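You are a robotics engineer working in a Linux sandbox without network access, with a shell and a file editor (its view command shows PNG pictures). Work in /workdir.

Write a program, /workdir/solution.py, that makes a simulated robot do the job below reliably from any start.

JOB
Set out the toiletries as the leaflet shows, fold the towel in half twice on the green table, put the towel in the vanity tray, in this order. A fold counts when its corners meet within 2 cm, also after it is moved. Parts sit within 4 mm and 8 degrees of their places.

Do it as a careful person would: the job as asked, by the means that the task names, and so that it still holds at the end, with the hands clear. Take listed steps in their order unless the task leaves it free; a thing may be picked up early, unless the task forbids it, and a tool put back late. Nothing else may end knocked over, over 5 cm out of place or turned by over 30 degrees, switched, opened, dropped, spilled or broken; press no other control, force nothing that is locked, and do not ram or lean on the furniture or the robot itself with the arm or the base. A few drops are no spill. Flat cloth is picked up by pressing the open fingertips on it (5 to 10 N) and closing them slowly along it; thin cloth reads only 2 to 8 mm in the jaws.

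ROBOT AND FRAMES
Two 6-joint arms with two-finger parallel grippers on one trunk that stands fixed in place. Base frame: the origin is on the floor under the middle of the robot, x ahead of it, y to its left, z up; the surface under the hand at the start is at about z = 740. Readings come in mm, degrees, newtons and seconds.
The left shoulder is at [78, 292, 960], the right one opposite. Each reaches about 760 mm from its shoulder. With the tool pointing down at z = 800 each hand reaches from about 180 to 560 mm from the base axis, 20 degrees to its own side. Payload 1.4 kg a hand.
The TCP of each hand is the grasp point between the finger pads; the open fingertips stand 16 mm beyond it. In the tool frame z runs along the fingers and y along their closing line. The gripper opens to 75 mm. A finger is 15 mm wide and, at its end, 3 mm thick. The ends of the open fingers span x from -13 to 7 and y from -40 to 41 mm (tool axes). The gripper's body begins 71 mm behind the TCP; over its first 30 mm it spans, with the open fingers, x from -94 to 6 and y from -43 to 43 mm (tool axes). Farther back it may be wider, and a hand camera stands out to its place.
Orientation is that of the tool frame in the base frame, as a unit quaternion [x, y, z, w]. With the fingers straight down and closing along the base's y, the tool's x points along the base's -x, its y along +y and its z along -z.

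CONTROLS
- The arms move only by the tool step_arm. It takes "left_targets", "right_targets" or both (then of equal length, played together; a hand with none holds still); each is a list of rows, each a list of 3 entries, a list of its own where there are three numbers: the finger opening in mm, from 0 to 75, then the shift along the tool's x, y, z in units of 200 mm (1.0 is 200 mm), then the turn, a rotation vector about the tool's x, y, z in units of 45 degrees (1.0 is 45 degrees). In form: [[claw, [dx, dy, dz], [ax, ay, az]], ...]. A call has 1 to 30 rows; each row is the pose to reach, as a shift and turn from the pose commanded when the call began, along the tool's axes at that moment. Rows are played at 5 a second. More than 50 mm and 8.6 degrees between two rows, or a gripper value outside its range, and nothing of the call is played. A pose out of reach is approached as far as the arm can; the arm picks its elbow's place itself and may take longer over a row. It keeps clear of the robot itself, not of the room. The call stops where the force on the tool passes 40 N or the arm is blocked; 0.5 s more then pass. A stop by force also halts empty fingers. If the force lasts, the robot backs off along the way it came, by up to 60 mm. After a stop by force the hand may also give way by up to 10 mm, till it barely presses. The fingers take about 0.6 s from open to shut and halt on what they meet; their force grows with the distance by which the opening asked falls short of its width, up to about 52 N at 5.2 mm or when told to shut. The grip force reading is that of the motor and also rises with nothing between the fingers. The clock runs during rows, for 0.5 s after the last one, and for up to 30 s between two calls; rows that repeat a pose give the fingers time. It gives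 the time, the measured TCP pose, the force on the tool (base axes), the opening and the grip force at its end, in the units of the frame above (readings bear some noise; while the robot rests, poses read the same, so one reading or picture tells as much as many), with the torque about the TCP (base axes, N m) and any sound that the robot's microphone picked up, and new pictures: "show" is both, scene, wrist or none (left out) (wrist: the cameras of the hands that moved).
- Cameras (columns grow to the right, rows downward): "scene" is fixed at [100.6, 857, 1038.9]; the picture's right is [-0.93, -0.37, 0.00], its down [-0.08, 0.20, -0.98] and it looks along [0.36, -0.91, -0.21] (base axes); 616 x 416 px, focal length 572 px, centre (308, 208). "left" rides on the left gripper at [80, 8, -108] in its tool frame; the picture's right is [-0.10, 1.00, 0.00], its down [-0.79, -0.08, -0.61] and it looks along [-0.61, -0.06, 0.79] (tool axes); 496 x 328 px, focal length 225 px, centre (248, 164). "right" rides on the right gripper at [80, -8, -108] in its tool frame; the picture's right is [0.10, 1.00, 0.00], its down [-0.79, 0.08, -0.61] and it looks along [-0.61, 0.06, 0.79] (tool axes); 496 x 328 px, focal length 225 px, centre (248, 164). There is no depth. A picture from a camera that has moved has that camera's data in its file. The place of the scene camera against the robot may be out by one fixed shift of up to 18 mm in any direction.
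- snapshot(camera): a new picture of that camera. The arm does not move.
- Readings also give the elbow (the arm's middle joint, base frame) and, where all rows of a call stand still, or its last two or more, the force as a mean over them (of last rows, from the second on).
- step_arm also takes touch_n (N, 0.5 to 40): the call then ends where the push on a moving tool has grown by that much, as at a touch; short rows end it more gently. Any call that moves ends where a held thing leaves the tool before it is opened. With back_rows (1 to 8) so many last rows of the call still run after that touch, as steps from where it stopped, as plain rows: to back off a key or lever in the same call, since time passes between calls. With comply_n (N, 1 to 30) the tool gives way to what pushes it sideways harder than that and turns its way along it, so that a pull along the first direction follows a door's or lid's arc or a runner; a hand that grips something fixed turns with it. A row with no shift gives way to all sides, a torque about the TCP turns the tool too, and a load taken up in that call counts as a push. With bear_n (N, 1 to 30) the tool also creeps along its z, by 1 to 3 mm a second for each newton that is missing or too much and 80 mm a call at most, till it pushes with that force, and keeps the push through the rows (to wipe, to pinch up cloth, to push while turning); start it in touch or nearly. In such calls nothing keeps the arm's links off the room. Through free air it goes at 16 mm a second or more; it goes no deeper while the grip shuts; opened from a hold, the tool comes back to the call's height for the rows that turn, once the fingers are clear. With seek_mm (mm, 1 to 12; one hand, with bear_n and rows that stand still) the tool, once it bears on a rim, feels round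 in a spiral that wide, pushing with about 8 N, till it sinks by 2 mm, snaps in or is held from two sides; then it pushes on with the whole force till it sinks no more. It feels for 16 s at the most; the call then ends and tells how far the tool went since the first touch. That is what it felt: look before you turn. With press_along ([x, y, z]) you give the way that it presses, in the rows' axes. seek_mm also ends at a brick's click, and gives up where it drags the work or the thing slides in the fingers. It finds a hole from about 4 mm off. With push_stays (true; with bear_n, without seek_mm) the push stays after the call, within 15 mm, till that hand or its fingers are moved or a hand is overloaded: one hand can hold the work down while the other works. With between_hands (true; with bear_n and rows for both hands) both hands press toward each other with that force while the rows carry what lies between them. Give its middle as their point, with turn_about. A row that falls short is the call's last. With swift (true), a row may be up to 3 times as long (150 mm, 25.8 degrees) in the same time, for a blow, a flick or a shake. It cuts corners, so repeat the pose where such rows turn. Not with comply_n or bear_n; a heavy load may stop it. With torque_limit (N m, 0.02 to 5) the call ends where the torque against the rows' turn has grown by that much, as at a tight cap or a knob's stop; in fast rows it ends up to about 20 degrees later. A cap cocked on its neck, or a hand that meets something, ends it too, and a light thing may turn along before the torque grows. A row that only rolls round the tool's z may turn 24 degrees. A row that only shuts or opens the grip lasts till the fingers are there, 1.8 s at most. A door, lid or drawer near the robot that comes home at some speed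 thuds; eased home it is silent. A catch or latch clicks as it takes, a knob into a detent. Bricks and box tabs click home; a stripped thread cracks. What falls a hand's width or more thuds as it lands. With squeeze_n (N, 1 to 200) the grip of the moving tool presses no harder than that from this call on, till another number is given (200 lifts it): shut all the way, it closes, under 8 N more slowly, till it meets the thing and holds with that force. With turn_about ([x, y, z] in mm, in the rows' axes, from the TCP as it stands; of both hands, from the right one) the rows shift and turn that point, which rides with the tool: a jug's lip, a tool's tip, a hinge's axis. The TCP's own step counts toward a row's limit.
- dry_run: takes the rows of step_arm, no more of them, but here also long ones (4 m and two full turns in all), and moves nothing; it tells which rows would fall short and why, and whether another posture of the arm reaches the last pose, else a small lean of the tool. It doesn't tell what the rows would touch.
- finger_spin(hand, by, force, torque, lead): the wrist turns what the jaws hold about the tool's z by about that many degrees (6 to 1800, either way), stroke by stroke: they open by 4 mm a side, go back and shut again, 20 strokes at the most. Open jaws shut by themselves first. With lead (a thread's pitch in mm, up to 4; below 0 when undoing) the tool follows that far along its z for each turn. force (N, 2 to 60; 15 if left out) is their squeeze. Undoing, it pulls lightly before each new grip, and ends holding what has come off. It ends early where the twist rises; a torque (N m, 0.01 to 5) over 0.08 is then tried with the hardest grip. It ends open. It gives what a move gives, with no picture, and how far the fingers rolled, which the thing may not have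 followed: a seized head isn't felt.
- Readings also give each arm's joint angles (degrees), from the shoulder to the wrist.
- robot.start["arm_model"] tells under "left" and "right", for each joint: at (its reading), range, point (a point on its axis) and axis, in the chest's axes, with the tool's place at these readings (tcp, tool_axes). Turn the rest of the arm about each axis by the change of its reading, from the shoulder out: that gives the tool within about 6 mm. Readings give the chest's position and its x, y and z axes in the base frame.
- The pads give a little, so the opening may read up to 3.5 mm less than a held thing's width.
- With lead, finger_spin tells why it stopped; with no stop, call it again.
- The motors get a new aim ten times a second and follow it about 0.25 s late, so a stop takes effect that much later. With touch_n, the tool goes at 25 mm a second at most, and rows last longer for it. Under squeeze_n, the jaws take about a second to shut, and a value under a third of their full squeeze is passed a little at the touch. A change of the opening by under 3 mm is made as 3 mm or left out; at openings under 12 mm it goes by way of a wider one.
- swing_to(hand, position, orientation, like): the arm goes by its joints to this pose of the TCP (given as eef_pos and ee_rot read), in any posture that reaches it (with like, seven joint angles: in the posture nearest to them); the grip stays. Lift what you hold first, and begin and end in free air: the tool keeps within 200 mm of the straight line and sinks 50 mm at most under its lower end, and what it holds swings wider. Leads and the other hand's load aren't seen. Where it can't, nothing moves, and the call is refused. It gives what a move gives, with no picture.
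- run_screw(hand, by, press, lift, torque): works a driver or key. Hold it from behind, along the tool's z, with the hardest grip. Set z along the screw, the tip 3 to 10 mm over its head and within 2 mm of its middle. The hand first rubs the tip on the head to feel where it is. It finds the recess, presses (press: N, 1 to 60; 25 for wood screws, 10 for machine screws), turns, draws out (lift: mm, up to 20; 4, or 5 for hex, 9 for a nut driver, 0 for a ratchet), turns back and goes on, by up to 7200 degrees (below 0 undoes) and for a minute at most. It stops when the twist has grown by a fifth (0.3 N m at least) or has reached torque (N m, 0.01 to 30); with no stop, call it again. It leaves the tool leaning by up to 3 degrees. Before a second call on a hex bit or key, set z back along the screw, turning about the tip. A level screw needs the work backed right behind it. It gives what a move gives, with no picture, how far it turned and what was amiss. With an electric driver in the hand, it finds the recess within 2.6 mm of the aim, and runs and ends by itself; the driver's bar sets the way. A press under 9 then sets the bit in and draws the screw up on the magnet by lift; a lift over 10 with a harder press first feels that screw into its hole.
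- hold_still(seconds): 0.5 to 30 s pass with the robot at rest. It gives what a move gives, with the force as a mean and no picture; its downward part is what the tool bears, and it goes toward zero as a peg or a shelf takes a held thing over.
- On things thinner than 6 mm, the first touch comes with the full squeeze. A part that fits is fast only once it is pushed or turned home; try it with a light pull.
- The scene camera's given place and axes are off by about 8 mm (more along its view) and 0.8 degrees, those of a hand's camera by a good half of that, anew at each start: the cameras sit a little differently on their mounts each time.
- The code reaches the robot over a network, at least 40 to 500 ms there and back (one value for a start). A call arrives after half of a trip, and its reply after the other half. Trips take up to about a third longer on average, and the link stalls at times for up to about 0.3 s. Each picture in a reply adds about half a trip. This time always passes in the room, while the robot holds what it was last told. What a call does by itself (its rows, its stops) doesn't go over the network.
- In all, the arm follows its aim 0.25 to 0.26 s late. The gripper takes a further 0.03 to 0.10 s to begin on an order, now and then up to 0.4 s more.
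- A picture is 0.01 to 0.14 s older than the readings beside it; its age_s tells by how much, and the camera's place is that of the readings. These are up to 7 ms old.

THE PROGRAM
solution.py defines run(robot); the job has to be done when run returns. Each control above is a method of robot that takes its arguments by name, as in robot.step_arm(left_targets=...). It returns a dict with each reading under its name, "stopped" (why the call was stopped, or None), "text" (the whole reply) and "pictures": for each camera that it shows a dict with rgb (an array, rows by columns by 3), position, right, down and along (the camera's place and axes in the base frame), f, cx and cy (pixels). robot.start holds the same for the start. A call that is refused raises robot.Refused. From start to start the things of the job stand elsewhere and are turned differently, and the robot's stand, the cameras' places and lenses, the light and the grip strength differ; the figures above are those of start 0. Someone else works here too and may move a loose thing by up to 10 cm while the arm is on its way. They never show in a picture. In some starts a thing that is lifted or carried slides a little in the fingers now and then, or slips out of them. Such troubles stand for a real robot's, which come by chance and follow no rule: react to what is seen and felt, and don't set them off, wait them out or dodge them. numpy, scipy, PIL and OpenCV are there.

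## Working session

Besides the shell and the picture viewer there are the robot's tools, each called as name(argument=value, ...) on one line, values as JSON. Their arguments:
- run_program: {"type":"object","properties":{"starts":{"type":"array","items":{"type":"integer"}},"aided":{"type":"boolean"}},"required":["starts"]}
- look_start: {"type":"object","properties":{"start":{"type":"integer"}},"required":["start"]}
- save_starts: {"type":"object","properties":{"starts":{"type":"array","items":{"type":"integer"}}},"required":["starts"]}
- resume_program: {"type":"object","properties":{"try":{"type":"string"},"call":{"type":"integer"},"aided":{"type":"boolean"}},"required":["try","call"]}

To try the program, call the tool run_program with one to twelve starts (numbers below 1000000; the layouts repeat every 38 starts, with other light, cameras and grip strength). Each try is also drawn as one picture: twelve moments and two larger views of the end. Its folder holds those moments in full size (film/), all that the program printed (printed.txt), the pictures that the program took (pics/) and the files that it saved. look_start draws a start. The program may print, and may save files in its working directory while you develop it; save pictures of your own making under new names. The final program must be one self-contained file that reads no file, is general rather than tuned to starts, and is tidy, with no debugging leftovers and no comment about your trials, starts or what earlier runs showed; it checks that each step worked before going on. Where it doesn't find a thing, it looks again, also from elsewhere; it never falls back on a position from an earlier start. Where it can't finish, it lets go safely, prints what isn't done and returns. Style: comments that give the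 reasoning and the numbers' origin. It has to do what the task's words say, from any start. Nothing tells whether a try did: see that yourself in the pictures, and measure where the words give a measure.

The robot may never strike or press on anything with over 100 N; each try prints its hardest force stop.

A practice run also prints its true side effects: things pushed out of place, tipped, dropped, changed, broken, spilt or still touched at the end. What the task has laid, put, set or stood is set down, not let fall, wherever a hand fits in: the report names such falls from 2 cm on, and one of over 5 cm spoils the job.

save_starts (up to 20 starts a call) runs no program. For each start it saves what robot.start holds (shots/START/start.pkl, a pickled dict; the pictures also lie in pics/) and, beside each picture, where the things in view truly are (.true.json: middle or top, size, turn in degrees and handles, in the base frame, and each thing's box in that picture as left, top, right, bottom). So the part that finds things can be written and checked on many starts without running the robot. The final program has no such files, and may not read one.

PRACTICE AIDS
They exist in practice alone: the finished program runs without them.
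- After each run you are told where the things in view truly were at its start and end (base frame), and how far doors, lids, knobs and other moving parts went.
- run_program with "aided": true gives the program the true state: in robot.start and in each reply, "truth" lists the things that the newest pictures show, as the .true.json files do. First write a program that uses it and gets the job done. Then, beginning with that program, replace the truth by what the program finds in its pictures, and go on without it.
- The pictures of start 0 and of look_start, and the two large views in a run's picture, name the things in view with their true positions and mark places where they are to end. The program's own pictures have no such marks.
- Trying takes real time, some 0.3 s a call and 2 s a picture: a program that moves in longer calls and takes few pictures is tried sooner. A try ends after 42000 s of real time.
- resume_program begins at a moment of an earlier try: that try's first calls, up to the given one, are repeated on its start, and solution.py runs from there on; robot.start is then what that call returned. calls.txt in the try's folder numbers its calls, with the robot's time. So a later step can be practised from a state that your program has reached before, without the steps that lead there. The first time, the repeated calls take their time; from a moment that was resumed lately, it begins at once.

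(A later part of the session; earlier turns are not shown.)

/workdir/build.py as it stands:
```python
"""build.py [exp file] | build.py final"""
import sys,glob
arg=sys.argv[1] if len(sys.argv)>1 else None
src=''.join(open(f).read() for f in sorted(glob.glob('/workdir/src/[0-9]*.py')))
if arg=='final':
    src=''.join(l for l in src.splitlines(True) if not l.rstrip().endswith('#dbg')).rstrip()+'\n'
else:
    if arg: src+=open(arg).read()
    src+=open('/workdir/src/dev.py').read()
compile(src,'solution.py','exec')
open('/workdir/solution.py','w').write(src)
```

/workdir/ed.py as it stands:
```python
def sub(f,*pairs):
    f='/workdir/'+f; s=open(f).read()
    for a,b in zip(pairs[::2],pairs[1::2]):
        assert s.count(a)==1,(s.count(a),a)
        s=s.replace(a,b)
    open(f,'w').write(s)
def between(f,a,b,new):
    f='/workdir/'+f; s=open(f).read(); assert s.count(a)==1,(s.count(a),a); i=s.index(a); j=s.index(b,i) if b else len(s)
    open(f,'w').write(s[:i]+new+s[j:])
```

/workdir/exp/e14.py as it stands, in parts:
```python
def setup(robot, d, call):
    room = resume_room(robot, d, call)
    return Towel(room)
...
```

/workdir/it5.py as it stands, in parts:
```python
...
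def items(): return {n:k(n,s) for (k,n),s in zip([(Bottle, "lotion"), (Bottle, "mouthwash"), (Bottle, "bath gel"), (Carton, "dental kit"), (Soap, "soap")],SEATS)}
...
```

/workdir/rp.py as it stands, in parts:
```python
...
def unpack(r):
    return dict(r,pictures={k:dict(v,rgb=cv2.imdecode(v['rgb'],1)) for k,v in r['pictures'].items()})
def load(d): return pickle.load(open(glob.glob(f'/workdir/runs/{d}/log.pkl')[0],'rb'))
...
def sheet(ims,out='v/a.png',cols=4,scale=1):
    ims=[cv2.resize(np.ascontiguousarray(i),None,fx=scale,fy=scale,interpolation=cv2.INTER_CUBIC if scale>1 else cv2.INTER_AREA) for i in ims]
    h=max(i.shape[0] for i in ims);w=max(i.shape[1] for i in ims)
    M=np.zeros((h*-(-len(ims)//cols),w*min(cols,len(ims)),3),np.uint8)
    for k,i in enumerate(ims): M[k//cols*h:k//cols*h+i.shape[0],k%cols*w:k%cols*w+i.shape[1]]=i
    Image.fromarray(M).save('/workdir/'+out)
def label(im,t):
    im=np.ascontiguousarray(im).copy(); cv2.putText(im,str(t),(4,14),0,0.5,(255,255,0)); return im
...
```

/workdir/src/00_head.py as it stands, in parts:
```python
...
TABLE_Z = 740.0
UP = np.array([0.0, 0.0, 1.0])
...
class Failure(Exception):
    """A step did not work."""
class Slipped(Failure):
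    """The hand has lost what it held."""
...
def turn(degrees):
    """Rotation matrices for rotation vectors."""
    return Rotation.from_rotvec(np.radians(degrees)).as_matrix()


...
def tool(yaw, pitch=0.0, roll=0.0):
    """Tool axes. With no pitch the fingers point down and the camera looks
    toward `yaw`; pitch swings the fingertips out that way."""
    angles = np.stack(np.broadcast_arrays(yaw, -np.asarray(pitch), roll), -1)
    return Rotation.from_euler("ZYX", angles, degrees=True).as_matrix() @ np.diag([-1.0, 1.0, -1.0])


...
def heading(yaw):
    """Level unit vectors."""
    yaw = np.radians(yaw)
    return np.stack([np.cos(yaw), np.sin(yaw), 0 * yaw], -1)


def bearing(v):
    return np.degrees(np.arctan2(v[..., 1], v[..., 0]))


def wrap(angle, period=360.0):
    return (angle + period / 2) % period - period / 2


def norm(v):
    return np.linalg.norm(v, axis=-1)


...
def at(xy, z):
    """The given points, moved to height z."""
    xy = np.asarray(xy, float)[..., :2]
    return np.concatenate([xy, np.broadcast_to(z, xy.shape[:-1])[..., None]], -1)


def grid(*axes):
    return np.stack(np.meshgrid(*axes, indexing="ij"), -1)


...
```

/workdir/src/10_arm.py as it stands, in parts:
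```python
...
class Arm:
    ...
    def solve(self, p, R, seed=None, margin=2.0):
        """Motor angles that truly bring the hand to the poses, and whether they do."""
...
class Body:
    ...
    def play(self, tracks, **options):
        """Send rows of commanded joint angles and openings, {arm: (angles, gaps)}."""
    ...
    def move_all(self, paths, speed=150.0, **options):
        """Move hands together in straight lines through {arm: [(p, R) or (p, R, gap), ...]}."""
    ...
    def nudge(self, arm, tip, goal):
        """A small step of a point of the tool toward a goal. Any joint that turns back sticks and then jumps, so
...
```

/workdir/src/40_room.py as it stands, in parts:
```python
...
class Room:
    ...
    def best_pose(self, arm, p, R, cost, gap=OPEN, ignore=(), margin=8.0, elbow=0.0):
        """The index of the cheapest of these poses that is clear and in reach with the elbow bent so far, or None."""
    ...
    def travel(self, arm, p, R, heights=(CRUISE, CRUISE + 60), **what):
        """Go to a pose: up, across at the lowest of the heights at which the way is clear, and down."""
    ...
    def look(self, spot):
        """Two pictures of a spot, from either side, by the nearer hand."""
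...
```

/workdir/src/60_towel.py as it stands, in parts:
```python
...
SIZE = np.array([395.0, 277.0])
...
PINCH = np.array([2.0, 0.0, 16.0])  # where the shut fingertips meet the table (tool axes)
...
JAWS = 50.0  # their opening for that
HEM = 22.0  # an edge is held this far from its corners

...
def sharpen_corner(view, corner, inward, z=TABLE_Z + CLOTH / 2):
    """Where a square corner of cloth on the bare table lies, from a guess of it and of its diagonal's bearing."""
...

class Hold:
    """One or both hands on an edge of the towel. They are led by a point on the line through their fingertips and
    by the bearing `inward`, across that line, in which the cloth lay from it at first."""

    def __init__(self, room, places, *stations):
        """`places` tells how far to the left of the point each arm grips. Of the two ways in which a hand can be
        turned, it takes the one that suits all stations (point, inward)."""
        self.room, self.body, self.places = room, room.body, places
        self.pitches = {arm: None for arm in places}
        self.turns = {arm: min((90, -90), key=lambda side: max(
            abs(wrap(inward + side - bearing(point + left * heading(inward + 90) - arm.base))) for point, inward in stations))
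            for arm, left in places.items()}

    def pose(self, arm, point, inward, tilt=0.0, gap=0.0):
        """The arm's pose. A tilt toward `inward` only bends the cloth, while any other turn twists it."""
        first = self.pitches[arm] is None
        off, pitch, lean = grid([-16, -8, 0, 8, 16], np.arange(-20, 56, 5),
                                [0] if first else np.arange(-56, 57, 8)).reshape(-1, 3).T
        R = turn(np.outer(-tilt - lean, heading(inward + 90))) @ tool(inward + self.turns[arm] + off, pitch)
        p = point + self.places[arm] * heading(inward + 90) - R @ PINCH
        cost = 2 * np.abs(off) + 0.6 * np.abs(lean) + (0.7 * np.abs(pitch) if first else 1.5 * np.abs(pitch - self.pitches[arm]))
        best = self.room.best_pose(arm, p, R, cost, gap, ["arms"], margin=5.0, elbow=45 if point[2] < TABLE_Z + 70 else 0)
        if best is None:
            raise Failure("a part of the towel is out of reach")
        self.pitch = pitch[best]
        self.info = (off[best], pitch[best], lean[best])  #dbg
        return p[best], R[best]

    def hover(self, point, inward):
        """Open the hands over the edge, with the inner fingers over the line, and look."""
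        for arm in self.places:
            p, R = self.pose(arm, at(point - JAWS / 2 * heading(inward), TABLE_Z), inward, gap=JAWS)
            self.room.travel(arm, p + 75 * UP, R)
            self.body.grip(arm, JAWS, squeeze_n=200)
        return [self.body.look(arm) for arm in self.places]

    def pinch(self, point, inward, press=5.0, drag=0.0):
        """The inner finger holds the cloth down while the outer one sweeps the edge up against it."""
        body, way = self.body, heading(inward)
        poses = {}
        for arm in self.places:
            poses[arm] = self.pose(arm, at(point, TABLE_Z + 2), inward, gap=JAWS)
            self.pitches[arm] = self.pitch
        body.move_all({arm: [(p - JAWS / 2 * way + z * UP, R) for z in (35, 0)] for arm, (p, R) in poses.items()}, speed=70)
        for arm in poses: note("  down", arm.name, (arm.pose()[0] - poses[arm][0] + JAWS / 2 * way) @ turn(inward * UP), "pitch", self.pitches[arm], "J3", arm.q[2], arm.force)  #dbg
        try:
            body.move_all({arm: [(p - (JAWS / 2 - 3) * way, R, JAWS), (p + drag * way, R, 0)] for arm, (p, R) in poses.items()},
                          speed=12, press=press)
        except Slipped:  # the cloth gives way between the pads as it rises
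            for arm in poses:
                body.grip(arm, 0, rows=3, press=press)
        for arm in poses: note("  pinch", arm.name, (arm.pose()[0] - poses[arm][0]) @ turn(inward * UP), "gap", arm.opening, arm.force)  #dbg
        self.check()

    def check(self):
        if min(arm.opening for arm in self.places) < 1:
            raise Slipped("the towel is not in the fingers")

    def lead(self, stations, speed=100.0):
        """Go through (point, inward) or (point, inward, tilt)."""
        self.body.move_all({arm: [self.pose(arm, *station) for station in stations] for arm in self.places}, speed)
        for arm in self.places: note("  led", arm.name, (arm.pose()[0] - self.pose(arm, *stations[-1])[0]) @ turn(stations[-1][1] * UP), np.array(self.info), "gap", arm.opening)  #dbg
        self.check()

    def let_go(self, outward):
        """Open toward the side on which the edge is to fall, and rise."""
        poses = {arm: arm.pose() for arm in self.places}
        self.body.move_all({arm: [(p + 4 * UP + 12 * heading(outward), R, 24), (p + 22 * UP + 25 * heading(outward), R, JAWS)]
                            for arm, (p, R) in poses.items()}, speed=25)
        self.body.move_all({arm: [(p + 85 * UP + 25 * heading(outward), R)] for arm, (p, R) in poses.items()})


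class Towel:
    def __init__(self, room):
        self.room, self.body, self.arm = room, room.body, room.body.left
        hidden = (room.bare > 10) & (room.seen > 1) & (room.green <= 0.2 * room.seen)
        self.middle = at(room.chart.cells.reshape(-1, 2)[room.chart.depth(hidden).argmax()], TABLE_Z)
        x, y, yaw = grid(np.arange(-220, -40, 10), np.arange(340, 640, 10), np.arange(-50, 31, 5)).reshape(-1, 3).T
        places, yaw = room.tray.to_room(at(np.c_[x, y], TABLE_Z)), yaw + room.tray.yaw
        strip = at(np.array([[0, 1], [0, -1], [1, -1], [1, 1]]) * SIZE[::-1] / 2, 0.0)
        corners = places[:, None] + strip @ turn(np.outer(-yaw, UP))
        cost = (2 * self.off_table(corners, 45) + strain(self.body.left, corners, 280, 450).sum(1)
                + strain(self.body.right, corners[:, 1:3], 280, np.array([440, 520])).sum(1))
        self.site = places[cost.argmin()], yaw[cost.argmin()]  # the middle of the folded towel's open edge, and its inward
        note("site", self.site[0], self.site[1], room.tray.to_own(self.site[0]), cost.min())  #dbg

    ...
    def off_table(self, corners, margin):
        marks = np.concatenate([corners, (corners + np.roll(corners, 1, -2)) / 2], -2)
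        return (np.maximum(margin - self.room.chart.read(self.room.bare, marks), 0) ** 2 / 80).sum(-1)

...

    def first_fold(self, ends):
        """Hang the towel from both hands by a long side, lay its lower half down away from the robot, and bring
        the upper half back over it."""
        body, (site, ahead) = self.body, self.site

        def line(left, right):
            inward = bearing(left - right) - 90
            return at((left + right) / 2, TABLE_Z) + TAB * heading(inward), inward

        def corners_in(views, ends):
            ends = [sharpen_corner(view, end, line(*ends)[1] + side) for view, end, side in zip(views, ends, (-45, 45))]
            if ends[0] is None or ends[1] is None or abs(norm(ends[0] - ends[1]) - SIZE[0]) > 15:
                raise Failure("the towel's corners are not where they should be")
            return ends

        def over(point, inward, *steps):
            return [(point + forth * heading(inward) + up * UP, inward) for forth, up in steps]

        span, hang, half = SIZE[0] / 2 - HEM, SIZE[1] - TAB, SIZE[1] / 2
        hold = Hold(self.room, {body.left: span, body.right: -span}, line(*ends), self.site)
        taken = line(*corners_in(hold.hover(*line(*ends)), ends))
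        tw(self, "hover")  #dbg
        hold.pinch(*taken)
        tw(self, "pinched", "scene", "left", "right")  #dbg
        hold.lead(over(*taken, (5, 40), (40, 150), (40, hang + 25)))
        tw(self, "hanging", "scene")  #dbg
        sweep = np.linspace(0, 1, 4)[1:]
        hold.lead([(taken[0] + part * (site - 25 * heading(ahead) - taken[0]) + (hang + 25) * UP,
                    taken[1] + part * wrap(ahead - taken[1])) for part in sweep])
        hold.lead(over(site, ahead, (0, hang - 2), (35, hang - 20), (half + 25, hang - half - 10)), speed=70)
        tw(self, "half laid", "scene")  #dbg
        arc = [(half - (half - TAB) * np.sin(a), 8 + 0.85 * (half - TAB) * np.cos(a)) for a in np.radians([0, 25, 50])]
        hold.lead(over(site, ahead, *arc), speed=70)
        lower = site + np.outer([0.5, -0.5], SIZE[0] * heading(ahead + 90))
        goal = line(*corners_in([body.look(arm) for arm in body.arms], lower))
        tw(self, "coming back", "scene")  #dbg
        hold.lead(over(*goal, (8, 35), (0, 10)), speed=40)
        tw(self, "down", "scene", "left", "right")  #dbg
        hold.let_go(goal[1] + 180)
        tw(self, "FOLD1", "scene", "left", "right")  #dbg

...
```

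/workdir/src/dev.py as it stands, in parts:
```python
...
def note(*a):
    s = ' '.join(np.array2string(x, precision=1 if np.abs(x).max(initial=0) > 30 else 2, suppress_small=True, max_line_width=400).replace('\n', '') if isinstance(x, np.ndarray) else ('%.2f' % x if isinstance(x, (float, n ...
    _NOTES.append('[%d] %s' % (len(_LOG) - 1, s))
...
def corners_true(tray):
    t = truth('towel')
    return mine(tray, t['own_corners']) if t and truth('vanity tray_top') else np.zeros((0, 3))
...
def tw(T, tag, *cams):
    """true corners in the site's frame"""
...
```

```bash
cd /workdir && cut -c1-150 runs/025_start1/notes.txt; cat >> rp.py <<'E'
def crops(d,lo,hi=10**9,cols=5,scale=1,box=(60,330,150,450)):
    out=[]
    for i,(n,k,r) in enumerate(load(d)):
        if lo<=i<=hi and not isinstance(r,str):
            for c,p in unpack(r)['pictures'].items():
                out.append(label(cv2.resize(p['rgb'][box[0]:box[1],box[2]:box[3]],(260,220)) if c=='scene' else p['rgb'][:220,118:378],f'{i} {c}'))
    sheet(out,cols=cols,scale=scale)
E
python3 -c "
from rp import *
crops('025_start1',400,cols=4,box=(220,400,180,400))"
```

```text
[399] site [387.4 264.7 740. ] 0.00 [-220.  390.  740.] 37.88
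[399] start [[-10,203,3],[-13,-193,3],[-2,-180,13],[4,201,9]]   D [15, 20]
[402] E1 pinched [[-9,204,3],[-12,-187,3],[-8,-169,14],[27,199,10]] tips [[48,160,4]] D [37, 21]
[402] 3.70
[405] lifted [[-20,214,3],[-11,-178,3],[-7,-159,14],[10,172,37]] tips [[47,158,74]] D [22]
[409] released [[-22,216,3],[-11,-178,3],[-7,-160,13],[5,199,9]]   D [32, 21]
[410] [-0.18 -0.63  0.1 ]
[411] [-9.72  0.75 -0.52]
[413] E2 dragged [[-32,215,3],[-11,-178,3],[-7,-160,13],[-5,200,9]]   D [31, 21]
[416]    >> step_arm stopped in row 15 (left hand): the held thing left the tool; the commanded pose is now the measured one
[416] STOPPED stopped in row 15 (left hand): the held thing left the tool; the commanded pose is now the measured one
[417] slip
[419] E3 pinched [[-23,218,24],[-23,-159,3],[-18,-143,13],[-1,198,26]] tips [[7,191,5]] D [30, 20]
[419] 7.50
[422] lifted [[-28,215,88],[-24,-150,3],[-19,-134,13],[-5,195,91]] tips [[2,188,70]] D [31, 20]
[426] released [[-34,221,8],[-24,-150,3],[-19,-134,13],[-3,205,25]]   D [39, 20]
[426] real 207.70 cpu 0.42
```

View /workdir/v/a.png

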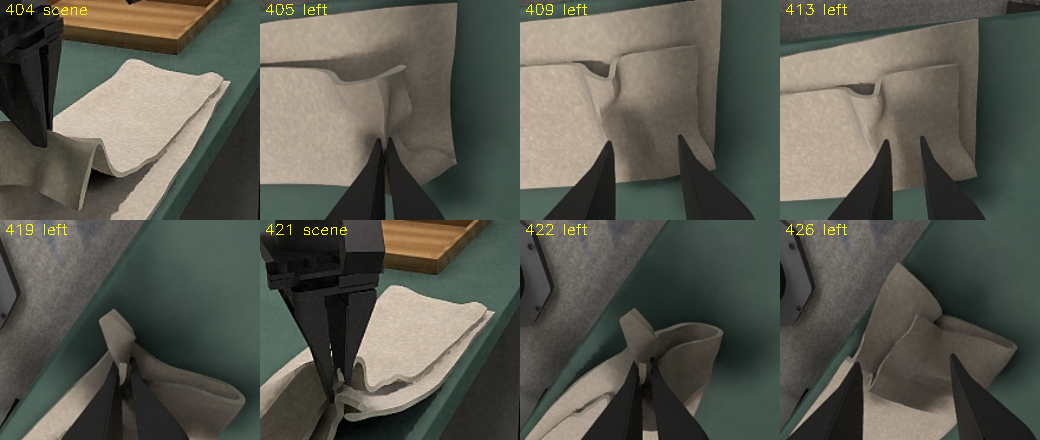

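```bash
cd /workdir && cp src/60_towel.py exp/towel_v2.txt && python3 - <<'E'
from ed import *
between('src/60_towel.py','class Hold:','class Towel:','''class Hold:
    """One or both hands on an edge of the towel. They are led by a point of that edge and by the bearing `inward`,
    across the edge, in which the cloth lay from it at first."""

    def __init__(self, room, places, *stations):
        """`places` tells where each arm grips: how far inward and to the left of the point. Of the two ways in
        which a hand can be turned, it takes the one that suits all stations (point, inward)."""
        self.room, self.body, self.places = room, room.body, {arm: at(place, 0.0) for arm, place in places.items()}
        self.pitches = {}
        self.turns = {arm: min((90, -90), key=lambda side: max(
            abs(wrap(inward + side - bearing(self.spot(arm, point, inward) - arm.base))) for point, inward in stations))
            for arm in places}

    def spot(self, arm, point, inward):
        return point + turn(inward * UP) @ self.places[arm]

    def pose(self, arm, point, inward, tilt=0.0, gap=0.0):
        """The arm's pose. A tilt toward `inward` only bends the cloth, while any other turn twists it.
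        Open fingers are kept level."""
        off, pitch, lean = grid([-16, -8, 0, 8, 16], np.arange(-20, 61, 5), [0] if gap else np.arange(-56, 57, 8)).reshape(-1, 3).T
        R = turn(np.outer(-tilt - lean, heading(inward + 90))) @ tool(inward + self.turns[arm] + off, pitch)
        p = self.spot(arm, point, inward) - R @ PINCH
        cost = 2 * np.abs(off) + 0.6 * np.abs(lean) + (1.5 if self.pitches else 0.7) * np.abs(pitch - self.pitches.get(arm, 0))
        for elbow in (45, 0)[int(point[2] > TABLE_Z + 70):]:
            best = self.room.best_pose(arm, p, R, cost, gap, ["arms"], margin=5.0, elbow=elbow)
            if best is not None:
                self.pitch = pitch[best]
                self.info = (off[best], pitch[best], lean[best])  #dbg
                return p[best], R[best]
        raise Failure("a part of the towel is out of reach")

    def hover(self, point, inward, gap):
        """Open the hands over their places and look."""
        for arm in self.places:
            p, R = self.pose(arm, at(point, TABLE_Z), inward, gap=gap)
            self.room.travel(arm, p + 75 * UP, R)
            self.body.grip(arm, gap, squeeze_n=200)
        return [self.body.look(arm) for arm in self.places]

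    def land(self, point, inward):
        """Bring the fingertips down on their places. Returns where they have got to."""
        poses = {arm: self.pose(arm, point, inward, gap=max(arm.gap, 1)) + (self.pitch,) for arm in self.places}
        self.pitches = {arm: pose[2] for arm, pose in poses.items()}
        self.body.move_all({arm: [(p + z * UP, R) for z in (30, 14)] for arm, (p, R, _) in poses.items()}, speed=60)
        for height in (9, 5, 0):
            tips = [self.body.nudge(arm, PINCH, self.spot(arm, point, inward) + height * UP) for arm in poses]
        note("  landed", np.array([(tip - self.spot(arm, point, inward)) @ turn(inward * UP) for arm, tip in zip(poses, tips)]).round(1), list(map(int, self.pitches.values())), [int(arm.q[2]) for arm in poses])  #dbg
        return tips

    def work_fingers(self, gap, press, shift=0.0):
        """Press the fingertips down and slowly shut or open them, while the hands shift by so much."""
        poses = {arm: arm.pose() for arm in self.places}
        part = np.clip(np.linspace(-0.2, 1.1, 14), 0, 1)
        try:
            self.body.play({arm: (arm.solve(p + part[:, None] * shift, R, arm.q)[0] + arm.command - arm.q + press * arm.lean(arm.q),
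                                  arm.gap + part * (gap - arm.gap)) for arm, (p, R) in poses.items()})
        except Slipped:  # the cloth gives way between the pads as it rises
            for arm in poses:
                self.body.grip(arm, gap, rows=3, press=press)
        note("  fingers", np.array([arm.pose()[0] - p - shift for arm, (p, R) in poses.items()]).round(1), [arm.opening for arm in poses], [float(arm.force[2]) for arm in poses])  #dbg

    def check(self):
        if min(arm.opening for arm in self.places) < 1:
            raise Slipped("the towel is not in the fingers")

    def lead(self, stations, speed=100.0):
        """Go through (point, inward) or (point, inward, tilt)."""
        self.body.move_all({arm: [self.pose(arm, *station) for station in stations] for arm in self.places}, speed)
        self.check()

    def rise(self):
        self.body.move_all({arm: [(arm.pose()[0] + 80 * UP, arm.pose()[1])] for arm in self.places}, speed=80)


''')
between('src/60_towel.py','    def first_fold',None,'''    def first_fold(self, ends):
        """Hang the towel from both hands by a long side, lay its lower half down away from the robot, and bring
        the upper half back over it."""
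        body, (site, ahead) = self.body, self.site

        def line(left, right):
            return at((left + right) / 2, TABLE_Z), bearing(left - right) - 90

        def corners_in(views, ends):
            ends = [sharpen_corner(view, end, line(*ends)[1] + side) for view, end, side in zip(views, ends, (-45, 45))]
            if ends[0] is None or ends[1] is None or abs(norm(ends[0] - ends[1]) - SIZE[0]) > 15:
                raise Failure("the towel's corners are not where they should be")
            return ends

        def over(point, inward, *steps):
            return [(point + (forth - grip) * heading(inward) + up * UP, inward) for forth, up in steps]

        grip = FOOT + PLEAT / 2
        span, hang, half = SIZE[0] / 2 - HEM, SIZE[1] - FOOT - PLEAT, SIZE[1] / 2
        hold = Hold(self.room, {body.left: (grip, span), body.right: (grip, -span)}, line(*ends), self.site)
        ends = corners_in(hold.hover(*line(*ends), PLEAT), ends)
        point, inward = line(*ends)
        tw(self, "hover")  #dbg
        grips = (hold.land(point + 3 * UP, inward) - at(ends, 0.0)) @ turn(inward * UP)
        hold.work_fingers(0, 5.0)
        tw(self, "pinched", "left", "right")  #dbg
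        hold.check()
        hold.lead(over(point, inward, (grip + 5, 40), (grip + 40, 150), (grip + 40, hang + 25)))
        hold.lead([over(point + part * (site - point), inward + part * wrap(ahead - inward), (grip + 40 - part * (grip + 55), hang + 25))[0]
                   for part in np.linspace(0, 1, 4)[1:]])
        hold.lead(over(site, ahead, (10, hang - 2), (45, hang - 20), (half + 35, hang - half - 10)), speed=70)
        tw(self, "half laid")  #dbg
        arc = [(half - (hang - half) * np.sin(a), 8 + 0.85 * (hang - half) * np.cos(a)) for a in np.radians([0, 25, 50])]
        hold.lead(over(site, ahead, *arc), speed=70)
        ends = corners_in([body.look(arm) for arm in body.arms], site + np.outer([0.5, -0.5], SIZE[0] * heading(ahead + 90)))
        point, inward = line(*ends)
        hold.places = dict(zip(body.arms, at((ends - point) @ turn(inward * UP) + grips + [SHORT, -SHIFT, 0], 0.0)))
        hold.land(point + 9 * UP, inward)
        tw(self, "down", "left", "right")  #dbg
        hold.work_fingers(PLEAT + 4, 3.0, -SHORT * heading(inward))
        hold.rise()
        tw(self, "FOLD1", "scene", "left", "right")  #dbg
        return ends
''')
sub('src/60_towel.py','HEM = 22.0','FOOT, PLEAT, SHORT, SHIFT = 9.0, 34.0, 14.0, 8.0\nHEM = 22.0')
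E
cat exp/lib.txt - > exp/e15.py <<'E'
def run(robot):
    T = setup(robot, '024_start1', 350); L = T.body.left; b = T.body
    T.first_fold(np.array([[372.3, 423.7, 745. ], [444.2,  35.3, 745. ]]))
E
python3 build.py exp/e15.py
```

```text
(no output)
```

resume_program(try="024_start1", call=350, aided=true)

```text
start 1: the program ran to its end; ended at 583 s after 30 calls; force stops 0; side effects: van towel is still touched; picture: runs/026_start1/film.png
truly, at the start (base frame, mm): lotion bottle middle [430.0, 69.0, 779.0], turned 90.0 degrees; mouthwash bottle middle [443.0, -75.0, 779.0], turned 164.0 degrees; bath gel bottle middle [449.0, -278.0, 779.0], turned 85.0 degrees; dental kit middle [400.0, -146.0, 785.0], turned -89.0 degrees; wrapped soap middle [544.0, -404.0, 750.0], turned -158.0 degrees; towel middle [536.0, 372.0, 762.0], its own corners [[544.0, 408.0, 743.0], [600.0, 292.0, 743.0], [539.0, 264.0, 770.0], [454.0, 470.0, 743.0]], 30% lying open; green table top [730.0, 170.0, 740.0], turned -90.0 degrees; vanity tray top [620.0, -91.0, 746.0], turned -90.0 degrees; vanity tray middle [620.0, -125.0, 752.0], turned -90.0 degrees
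truly, at the end (base frame, mm): lotion bottle middle [731.0, -228.0, 787.0], turned 41.0 degrees; mouthwash bottle middle [680.0, -229.0, 787.0], turned 88.0 degrees; bath gel bottle middle [631.0, -228.0, 787.0], turned 82.0 degrees; wrapped soap middle [521.0, -229.0, 768.0], turned -169.0 degrees; towel middle [471.0, 273.0, 754.0], its own corners [[402.0, 479.0, 743.0], [376.0, 83.0, 743.0], [466.0, 69.0, 787.0], [457.0, 449.0, 779.0]], 57% lying open; green table top [730.0, 170.0, 740.0], turned -90.0 degrees; vanity tray top [620.0, -91.0, 746.0], turned -90.0 degrees; vanity tray middle [620.0, -125.0, 752.0], turned -90.0 degrees; leaflet middle [919.0, 98.0, 873.0], turned -77.0 degrees
 = corners_in([body.look(arm) for arm in body.arms], site + np.outer([0.5, -0.5], SIZE[0] * heading(ahead + 90)))
  File "solution.py", line 1749, in corners_in
    raise Failure("the towel's corners are not where they should be")
<run_path>.Failure: the towel's corners are not where they should be
```

```bash
cd /workdir && cut -c1-150 runs/026_start1/notes.txt; python3 -c "
from rp import *
crops('026_start1',351,cols=6,box=(220,400,180,400))"
```

```text
[350] site [387.4 264.7 740. ] 0.00 [-220.  390.  740.] 37.88
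[358]   corner left [362.9 417.5 742.5] -29.51 0.87
[358]   corner right [440.4  39.7 742.5] 56.69 0.88
[358] hover [[250,208,8],[327,-182,3],[54,-226,3],[-20,148,3]]   D []
[365]   landed [[0.7 0.2 0.4] [0.  0.  4.6]] [0, 25] [111, 46]
[366]    >> step_arm stopped in row 12 (right hand): the held thing left the tool; the commanded pose is now the measured one
[366] STOPPED stopped in row 12 (right hand): the held thing left the tool; the commanded pose is now the measured one
[370]   fingers [[ 1.9 -1.  -0.5] [ 2.2  3.5 -0.2]] [8.6, 4.2] [3.7, 3.7]
[372] pinched [[226,212,8],[317,-176,3],[82,-221,1],[-11,143,3]] tips [[7,140,3],[77,-199,8]] D []
[375] half laid [[2,214,3],[-24,-182,3],[175,-193,78],[161,184,65]] tips [[173,175,84],[175,-173,88]] D []
[380]   corner left [384.9 485.9 742.5] -50.00 0.85
[380]   corner right [394.9  89.1 742.5] 41.20 0.45
[380] Traceback (most recent call last):
  File "solution.py", line 1832, in run
    try: _run(_Logged(robot))
         ~~~~^^^^^^^^^^^^^^^^
  File "solution.py", line 1799, in run
    T.first_fold(np.array([[372.3, 423.7, 745. ], [444.2,  35.3, 745. ]]))
    ~~~~~~~~~~~~^^^^^^^^^^^^^^^^^^^^^^^^^^^^^^^^^^^^^^^^^^^^^^^^^^^^^^^^^^
  File "solution.py", line 1772, in first_fold
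    ends = corners_in([body.look(arm) for arm in body.arms], site + np.outer([0.5, -0.5], SIZE[0] * heading(ahead + 90)))
  File "solution.py", line 1749, in corners_in
    raise Failure("the towel's corners are not where they should be")
<run_path>.Failure: the towel's corners are not where they should be

[380] real 139.50 cpu 1.38
```

View /workdir/v/a.png

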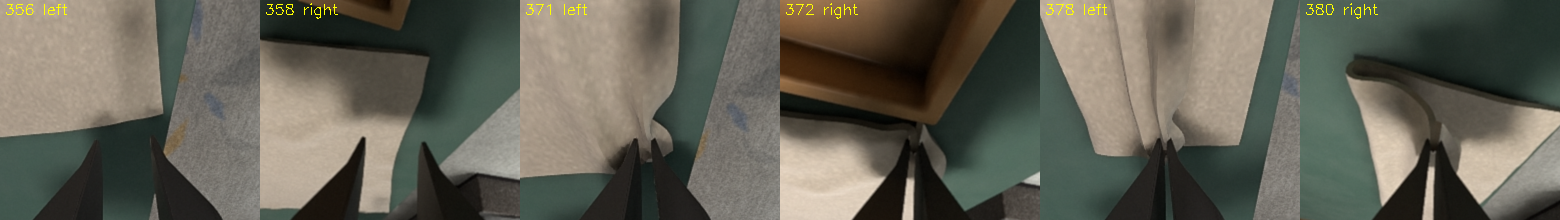

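```bash
cd /workdir && python3 -c "
from rp import *
print([(i,r['left_finger_gap'],r['right_finger_gap'],r['left_gripper_force']) for i,(n,k,r) in enumerate(load('026_start1')) if i>364 and i<376])"
python3 - <<'E'
from ed import *
sub('src/60_towel.py','np.arange(-220, -40, 10)','np.arange(-195, -40, 10)','for elbow in (45, 0)[int(point[2] > TABLE_Z + 70):]:','for elbow in (58, 42, 0) if point[2] < TABLE_Z + 70 else (0,):')
E
cat exp/lib.txt - > exp/e15.py <<'E'
def run(robot):
    T = setup(robot, '024_start1', 350); L = T.body.left; b = T.body
    ends = np.array([[372.3, 423.7, 745. ], [444.2,  35.3, 745. ]])
    for k in range(3): ends = T.first_fold(ends)
E
python3 build.py exp/e15.py
```

```text
Traceback (most recent call last):
  File "<string>", line 3, in <module>
    print([(i,r['left_finger_gap'],r['right_finger_gap'],r['left_gripper_force']) for i,(n,k,r) in enumerate(load('026_start1')) if i>364 and i<376])
              ~^^^^^^^^^^^^^^^^^^^
KeyError: 'left_finger_gap'
```

resume_program(try="024_start1", call=350, aided=true)

```text
start 1: the program ran to its end; ended at 582 s after 26 calls; force stops 0; side effects: van towel is still touched; picture: runs/027_start1/film.png
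truly, at the start (base frame, mm): lotion bottle middle [430.0, 69.0, 779.0], turned 90.0 degrees; mouthwash bottle middle [443.0, -75.0, 779.0], turned 164.0 degrees; bath gel bottle middle [449.0, -278.0, 779.0], turned 85.0 degrees; dental kit middle [400.0, -146.0, 785.0], turned -89.0 degrees; wrapped soap middle [544.0, -404.0, 750.0], turned -158.0 degrees; towel middle [536.0, 372.0, 762.0], its own corners [[544.0, 408.0, 743.0], [600.0, 292.0, 743.0], [539.0, 264.0, 770.0], [454.0, 470.0, 743.0]], 30% lying open; green table top [730.0, 170.0, 740.0], turned -90.0 degrees; vanity tray top [620.0, -91.0, 746.0], turned -90.0 degrees; vanity tray middle [620.0, -125.0, 752.0], turned -90.0 degrees
truly, at the end (base frame, mm): lotion bottle middle [731.0, -228.0, 787.0], turned 41.0 degrees; mouthwash bottle middle [680.0, -229.0, 787.0], turned 88.0 degrees; bath gel bottle middle [631.0, -228.0, 787.0], turned 82.0 degrees; wrapped soap middle [521.0, -229.0, 768.0], turned -169.0 degrees; towel middle [491.0, 271.0, 753.0], its own corners [[452.0, 487.0, 743.0], [364.0, 100.0, 742.0], [457.0, 75.0, 787.0], [506.0, 443.0, 782.0]], 59% lying open; green table top [730.0, 170.0, 740.0], turned -90.0 degrees; vanity tray top [620.0, -91.0, 746.0], turned -90.0 degrees; vanity tray middle [620.0, -125.0, 752.0], turned -90.0 degrees
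 = corners_in([body.look(arm) for arm in body.arms], site + np.outer([0.5, -0.5], SIZE[0] * heading(ahead + 90)))
  File "solution.py", line 1749, in corners_in
    raise Failure("the towel's corners are not where they should be")
<run_path>.Failure: the towel's corners are not where they should be
```

```bash
cd /workdir && grep -vE "STOPPED|>>" runs/027_start1/notes.txt | cut -c1-150; python3 -c "
from rp import *
crops('027_start1',351,410,cols=6,box=(220,400,180,400))"
```

```text
[350] site [412.4 274.7 740. ] -10.00 [-195.  400.  740.] 56.63
[358]   corner left [363.5 418.1 742.5] -29.51 0.87
[358]   corner right [438.5  39.7 742.5] 57.89 0.87
[358] hover [[187,234,8],[331,-137,3],[70,-227,3],[-68,128,3]]   D []
[365]   landed [[ 0.7  0.2  0.4] [-0.2  0.2  5.3]] [0, 35] [111, 61]
[366]   fingers [[ 0.4 -0.4 -1.6] [ 1.7  2.4 -2. ]] [3.5, 4.4] [6.1, 6.2]
[368] pinched [[159,233,8],[319,-132,3],[93,-215,1],[-59,129,3]] tips [[-41,126,2],[85,-198,6]] D []
[371] half laid [[-10,213,3],[-30,-183,2],[163,-188,75],[148,178,68]] tips [[169,176,84],[171,-175,85]] D []
[376]   corner left [436.7 494.8 742.5] -60.00 0.87
[376]   corner right [354.3 107.7 742.5] 33.80 0.44
[376] Traceback (most recent call last):
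  File "solution.py", line 1833, in run
    try: _run(_Logged(robot))
         ~~~~^^^^^^^^^^^^^^^^
  File "solution.py", line 1800, in run
    for k in range(3): ends = T.first_fold(ends)
                              ~~~~~~~~~~~~^^^^^^
  File "solution.py", line 1772, in first_fold
    ends = corners_in([body.look(arm) for arm in body.arms], site + np.outer([0.5, -0.5], SIZE[0] * heading(ahead + 90)))
  File "solution.py", line 1749, in corners_in
    raise Failure("the towel's corners are not where they should be")
<run_path>.Failure: the towel's corners are not where they should be

[376] real 140.73 cpu 1.29
```

View /workdir/v/a.png

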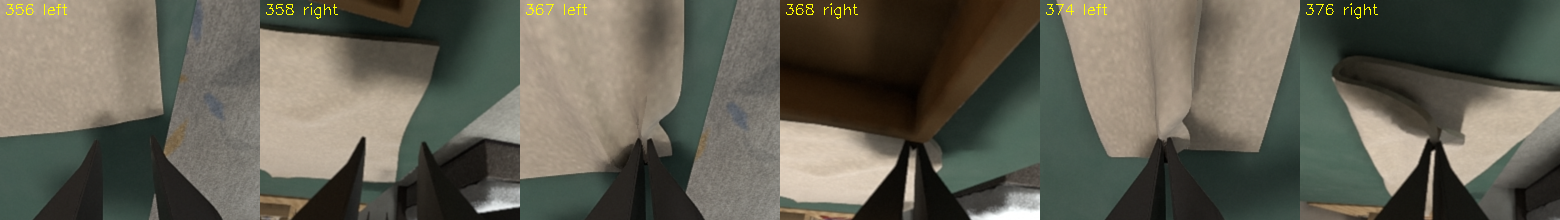

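```bash
cd /workdir && python3 - <<'E'
from ed import *
sub('src/60_towel.py','2 * self.off_table(corners, 45)','20 * self.off_table(corners, 50)','(10, hang - 2), (45, hang - 20), (half + 35, hang - half - 10)','(20, hang - 2), (60, hang - 20), (half + 55, hang - half - 10)','(grip + 55), hang + 25','(grip + 45), hang + 25')
E
python3 build.py exp/e15.py
```

```text
(no output)
```

resume_program(try="024_start1", call=350, aided=true)

```text
start 1: the program ran to its end; ended at 639 s after 70 calls; force stops 0; side effects: van towel is still touched; picture: runs/028_start1/film.png
truly, at the start (base frame, mm): lotion bottle middle [430.0, 69.0, 779.0], turned 90.0 degrees; mouthwash bottle middle [443.0, -75.0, 779.0], turned 164.0 degrees; bath gel bottle middle [449.0, -278.0, 779.0], turned 85.0 degrees; dental kit middle [400.0, -146.0, 785.0], turned -89.0 degrees; wrapped soap middle [544.0, -404.0, 750.0], turned -158.0 degrees; towel middle [536.0, 372.0, 762.0], its own corners [[544.0, 408.0, 743.0], [600.0, 292.0, 743.0], [539.0, 264.0, 770.0], [454.0, 470.0, 743.0]], 30% lying open; green table top [730.0, 170.0, 740.0], turned -90.0 degrees; vanity tray top [620.0, -91.0, 746.0], turned -90.0 degrees; vanity tray middle [620.0, -125.0, 752.0], turned -90.0 degrees
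truly, at the end (base frame, mm): lotion bottle middle [731.0, -228.0, 787.0], turned 41.0 degrees; mouthwash bottle middle [680.0, -229.0, 787.0], turned 88.0 degrees; bath gel bottle middle [631.0, -228.0, 787.0], turned 82.0 degrees; wrapped soap middle [521.0, -229.0, 768.0], turned -169.0 degrees; towel middle [523.0, 251.0, 760.0], its own corners [[404.0, 379.0, 743.0], [481.0, 78.0, 773.0], [479.0, 82.0, 805.0], [508.0, 460.0, 811.0]], 46% lying open; green table top [730.0, 170.0, 740.0], turned -90.0 degrees; vanity tray top [620.0, -91.0, 746.0], turned -90.0 degrees; vanity tray middle [620.0, -125.0, 752.0], turned -90.0 degrees; leaflet middle [919.0, 98.0, 873.0], turned -77.0 degrees
 = corners_in([body.look(arm) for arm in body.arms], site + np.outer([0.5, -0.5], SIZE[0] * heading(ahead + 90)))
  File "solution.py", line 1749, in corners_in
    raise Failure("the towel's corners are not where they should be")
<run_path>.Failure: the towel's corners are not where they should be
```

```bash
cd /workdir && grep -vE "STOPPED|>>|hover|corner " runs/028_start1/notes.txt | cut -c1-150; python3 -c "
from rp import *
crops('028_start1',369,395,cols=7,box=(220,400,180,400),scale=.85)"
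```

```text
[350] site [412.4 284.7 740. ] -5.00 [-195.  410.  740.] 63.74
[365]   landed [[1.7 0.6 0.4] [1.  1.4 5.2]] [0, 35] [111, 60]
[370]   fingers [[ 0.  -0.8 -1.6] [ 0.9  2.2 -0.6]] [3.7, 2.6] [4.1, 4.8]
[372] pinched [[201,206,8],[311,-176,3],[75,-233,1],[-46,121,3]] tips [[-29,120,2],[69,-214,8]] D []
[375] half laid [[1,203,3],[40,-190,3],[189,-192,76],[176,181,69]] tips [[191,174,85],[192,-176,84]] D []
[387]   landed [[ 1.3 -0.2  2.1] [ 2.5  3.3  8.3]] [0, 35] [75, 70]
[389] down [[-4,202,3],[40,-187,2],[33,-185,10],[22,196,11]] tips [[37,188,11],[32,-164,17]] D [28, 11]
[390]   fingers [[ 4.1 -1.6 -6.5] [14.3  2.1 -2. ]] [38.3, 38.3] [4.1, 5.5]
[394] FOLD1 [[-2,204,3],[21,-186,3],[11,-182,20],[19,195,9]]   D [23, 20]
[409]   landed [[ 0.4  0.4  3.3] [ 1.9  3.2 10.3]] [0, 30] [79, 67]
[410]   fingers [[ 3.6  0.1 -3.3] [ 1.9  2.2 -1.3]] [2.6, 7.0] [7.0, 10.9]
[412] pinched [[-7,203,3],[18,-177,1],[20,-176,19],[26,200,20]] tips [[24,194,3],[14,-152,12]] D [37, 18]
[415] half laid [[-29,92,3],[194,-200,57],[185,-197,88],[184,184,99]] tips [[191,175,86],[189,-177,83]] D [33]
[420] Traceback (most recent call last):
  File "solution.py", line 1833, in run
    try: _run(_Logged(robot))
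         ~~~~^^^^^^^^^^^^^^^^
  File "solution.py", line 1800, in run
    for k in range(3): ends = T.first_fold(ends)
                              ~~~~~~~~~~~~^^^^^^
  File "solution.py", line 1772, in first_fold
    ends = corners_in([body.look(arm) for arm in body.arms], site + np.outer([0.5, -0.5], SIZE[0] * heading(ahead + 90)))
  File "solution.py", line 1749, in corners_in
    raise Failure("the towel's corners are not where they should be")
<run_path>.Failure: the towel's corners are not where they should be

[420] real 408.38 cpu 2.81
```

View /workdir/v/a.png

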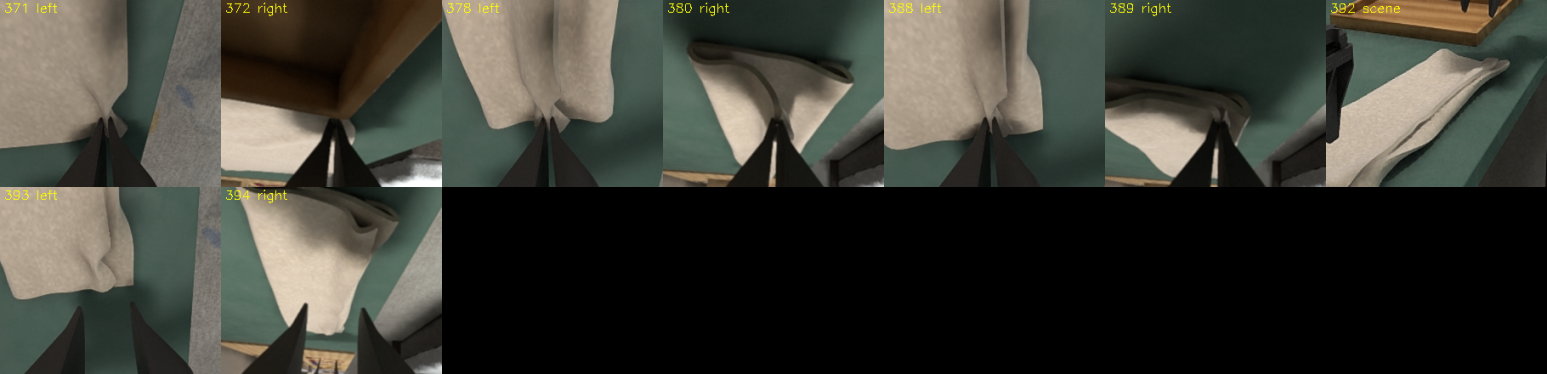

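```bash
cd /workdir && cat exp/lib.txt - > exp/e16.py <<'E'
def run(robot):
    T = setup(robot, '024_start1', 350); L = T.body.left; b = T.body
    ends = np.array([[363, 417, 745. ], [440,  40, 745. ]])
    line = lambda l, r: (at((l + r) / 2, TABLE_Z), bearing(l - r) - 90)
    span = SIZE[0] / 2 - 18
    for tab, gap, fixed in [(12, 30, 1), (16, 34, 1), (20, 38, 1), (24, 42, 1), (28, 46, 1), (12, 20, 0), (16, 24, 0), (20, 28, 0), (24, 32, 0), (16, 24, -1), (22, 30, -1)]:
        g = tab - gap / 2
        hold = Hold(T.room, {b.left: (g, span), b.right: (g, -span)}, line(*ends))
        V = hold.hover(*line(*ends), gap)
        new = [sharpen_corner(v, e, line(*ends)[1] + s) for v, e, s in zip(V, ends, (-45, 45))]
        ends = [e if n is None else n for e, n in zip(ends, new)]
        point, inward = line(*ends); A = turn(inward * UP)
        C0 = corners_true(T.room.tray)[[3, 2]]
        hold.land(point + 3 * UP, inward)
        hold.work_fingers(0, 5.0, fixed * gap / 2 * heading(inward))
        P = {a: a.pose() for a in b.arms}
        rel = lambda: ((corners_true(T.room.tray)[[3, 2]] - [a.pose()[0] + a.pose()[1] @ PINCH for a in b.arms]) @ A).round().astype(int).tolist()
        r1 = rel(); o1 = [a.opening for a in b.arms]
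        try:
            b.move_all({a: [(p + 60 * UP + 15 * A[:, 0], R)] for a, (p, R) in P.items()}, speed=70)
            r2 = rel(); o2 = [a.opening for a in b.arms]
            b.move_all({a: [(p + 8 * UP, R)] for a, (p, R) in P.items()}, speed=70)
        except Slipped: r2 = o2 = 'slip'
        b.move_all({a: [(p + 10 * UP - 12 * A[:, 0], R, 24), (p + 25 * UP - 20 * A[:, 0], R, 40), (p + 75 * UP, R)] for a, (p, R) in P.items()}, speed=40)
        note('T', tab, fixed, str([o1, r1, o2, r2, 'after', ((corners_true(T.room.tray)[[3, 2]] - C0) @ A).round().astype(int).tolist()]).replace(' ', ''))
E
python3 build.py exp/e16.py
```

```text
(no output)
```

resume_program(try="024_start1", call=350, aided=true)

```text
start 1: the program ran to its end; ended at 878 s after 222 calls; force stops 0; side effects: none; picture: runs/029_start1/film.png
truly, at the start (base frame, mm): lotion bottle middle [430.0, 69.0, 779.0], turned 90.0 degrees; mouthwash bottle middle [443.0, -75.0, 779.0], turned 164.0 degrees; bath gel bottle middle [449.0, -278.0, 779.0], turned 85.0 degrees; dental kit middle [400.0, -146.0, 785.0], turned -89.0 degrees; wrapped soap middle [544.0, -404.0, 750.0], turned -158.0 degrees; towel middle [536.0, 372.0, 762.0], its own corners [[544.0, 408.0, 743.0], [600.0, 292.0, 743.0], [539.0, 264.0, 770.0], [454.0, 470.0, 743.0]], 30% lying open; green table top [730.0, 170.0, 740.0], turned -90.0 degrees; vanity tray top [620.0, -91.0, 746.0], turned -90.0 degrees; vanity tray middle [620.0, -125.0, 752.0], turned -90.0 degrees
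truly, at the end (base frame, mm): lotion bottle middle [731.0, -228.0, 787.0], turned 41.0 degrees; wrapped soap middle [521.0, -229.0, 768.0], turned -169.0 degrees; towel middle [501.0, 258.0, 741.0], its own corners [[545.0, 487.0, 748.0], [699.0, 122.0, 743.0], [441.0, 28.0, 747.0], [357.0, 382.0, 675.0]], 95% lying open; green table top [730.0, 170.0, 740.0], turned -90.0 degrees; vanity tray middle [620.0, -125.0, 752.0], turned -90.0 degrees
```

```bash
cd /workdir && grep -E "\] T |Error|real" runs/029_start1/notes.txt | cut -c1-170; grep fingers runs/029_start1/notes.txt | head -5
```

```text
[369] T 12 1 [[0.0,0.0],[[-4,5,0],[0,-16,-4]],[0.0,0.0],[[-20,7,-57],[-20,-14,-62]],'after',[[-5,-1,0],[4,-2,0]]]
[388] T 16 1 [[0.0,0.0],[[-5,6,0],[-2,-15,-4]],[0.0,0.0],[[-21,5,-57],[-23,-13,-62]],'after',[[-4,-2,0],[1,-1,0]]]
[408] T 20 1 [[2.2,0.0],[[2,3,11],[-4,-15,-5]],'slip','slip','after',[[-10,3,7],[-1,0,0]]]
[427] T 24 1 [[2.9,2.0],[[1,3,18],[1,-18,-5]],[2.6,1.8],[[2,3,16],[-16,-3,-6]],'after',[[1,3,2],[-6,2,7]]]
[446] T 28 1 [[3.7,3.5],[[3,-2,27],[-2,-12,-3]],[3.5,3.1],[[2,1,25],[-11,-2,-9]],'after',[[-8,0,0],[-2,-5,-7]]]
[469] T 12 0 [[0.0,0.0],[[-16,10,0],[-2,-21,-6]],[0.0,0.0],[[-31,10,-54],[-19,-22,-64]],'after',[[-4,-1,-5],[0,0,0]]]
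[492] T 16 0 [[3.7,4.8],[[1,18,-3],[0,-19,-6]],[3.7,3.1],[[-1,18,-5],[0,-17,-6]],'after',[[-8,2,-20],[0,0,0]]]
[515] T 20 0 [[1.8,2.4],[[-34,1,-4],[2,-25,4]],[0.0,2.4],[[-45,3,-79],[0,-22,3]],'after',[[-2,-8,-4],[-9,1,3]]]
[534] T 24 0 [[3.7,2.6],[[-6,12,-23],[3,-23,7]],[3.7,2.6],[[-7,14,-24],[0,-20,5]],'after',[[8,-2,-19],[3,0,0]]]
[553] T 16 -1 [[0.0,2.6],[[-24,1,-33],[3,-22,9]],[0.0,2.6],[[-35,-5,-102],[0,-18,7]],'after',[[-2,-7,-5],[-2,-1,2]]]
[572] T 22 -1 [[4.0,3.5],[[-6,1,-41],[2,-24,8]],[4.0,3.1],[[-18,7,-40],[-1,-21,6]],'after',[[5,-12,-23],[-3,-4,-1]]]
[572] real 729.97 cpu 4.77
[366]   fingers [[-9.3 -2.4 -3. ] [-6.6 -0.4 -1.8]] [0.0, 0.0] [5.7, 8.1]
[385]   fingers [[-9.4 -2.4 -2.6] [-9.3 -0.6 -2.2]] [0.0, 0.0] [6.8, 7.9]
[404]   fingers [[-12.3  -5.2  -3.4] [ -7.   -0.4  -2.3]] [2.2, 0.0] [7.3, 6.8]
[424]   fingers [[-13.5  -3.9  -2.9] [-12.1   2.2  -0.3]] [2.9, 2.0] [6.4, 9.2]
[443]   fingers [[-7.5 -7.6 -1.9] [-9.3 -0.4 -1.9]] [3.7, 3.5] [7.0, 9.0]
```

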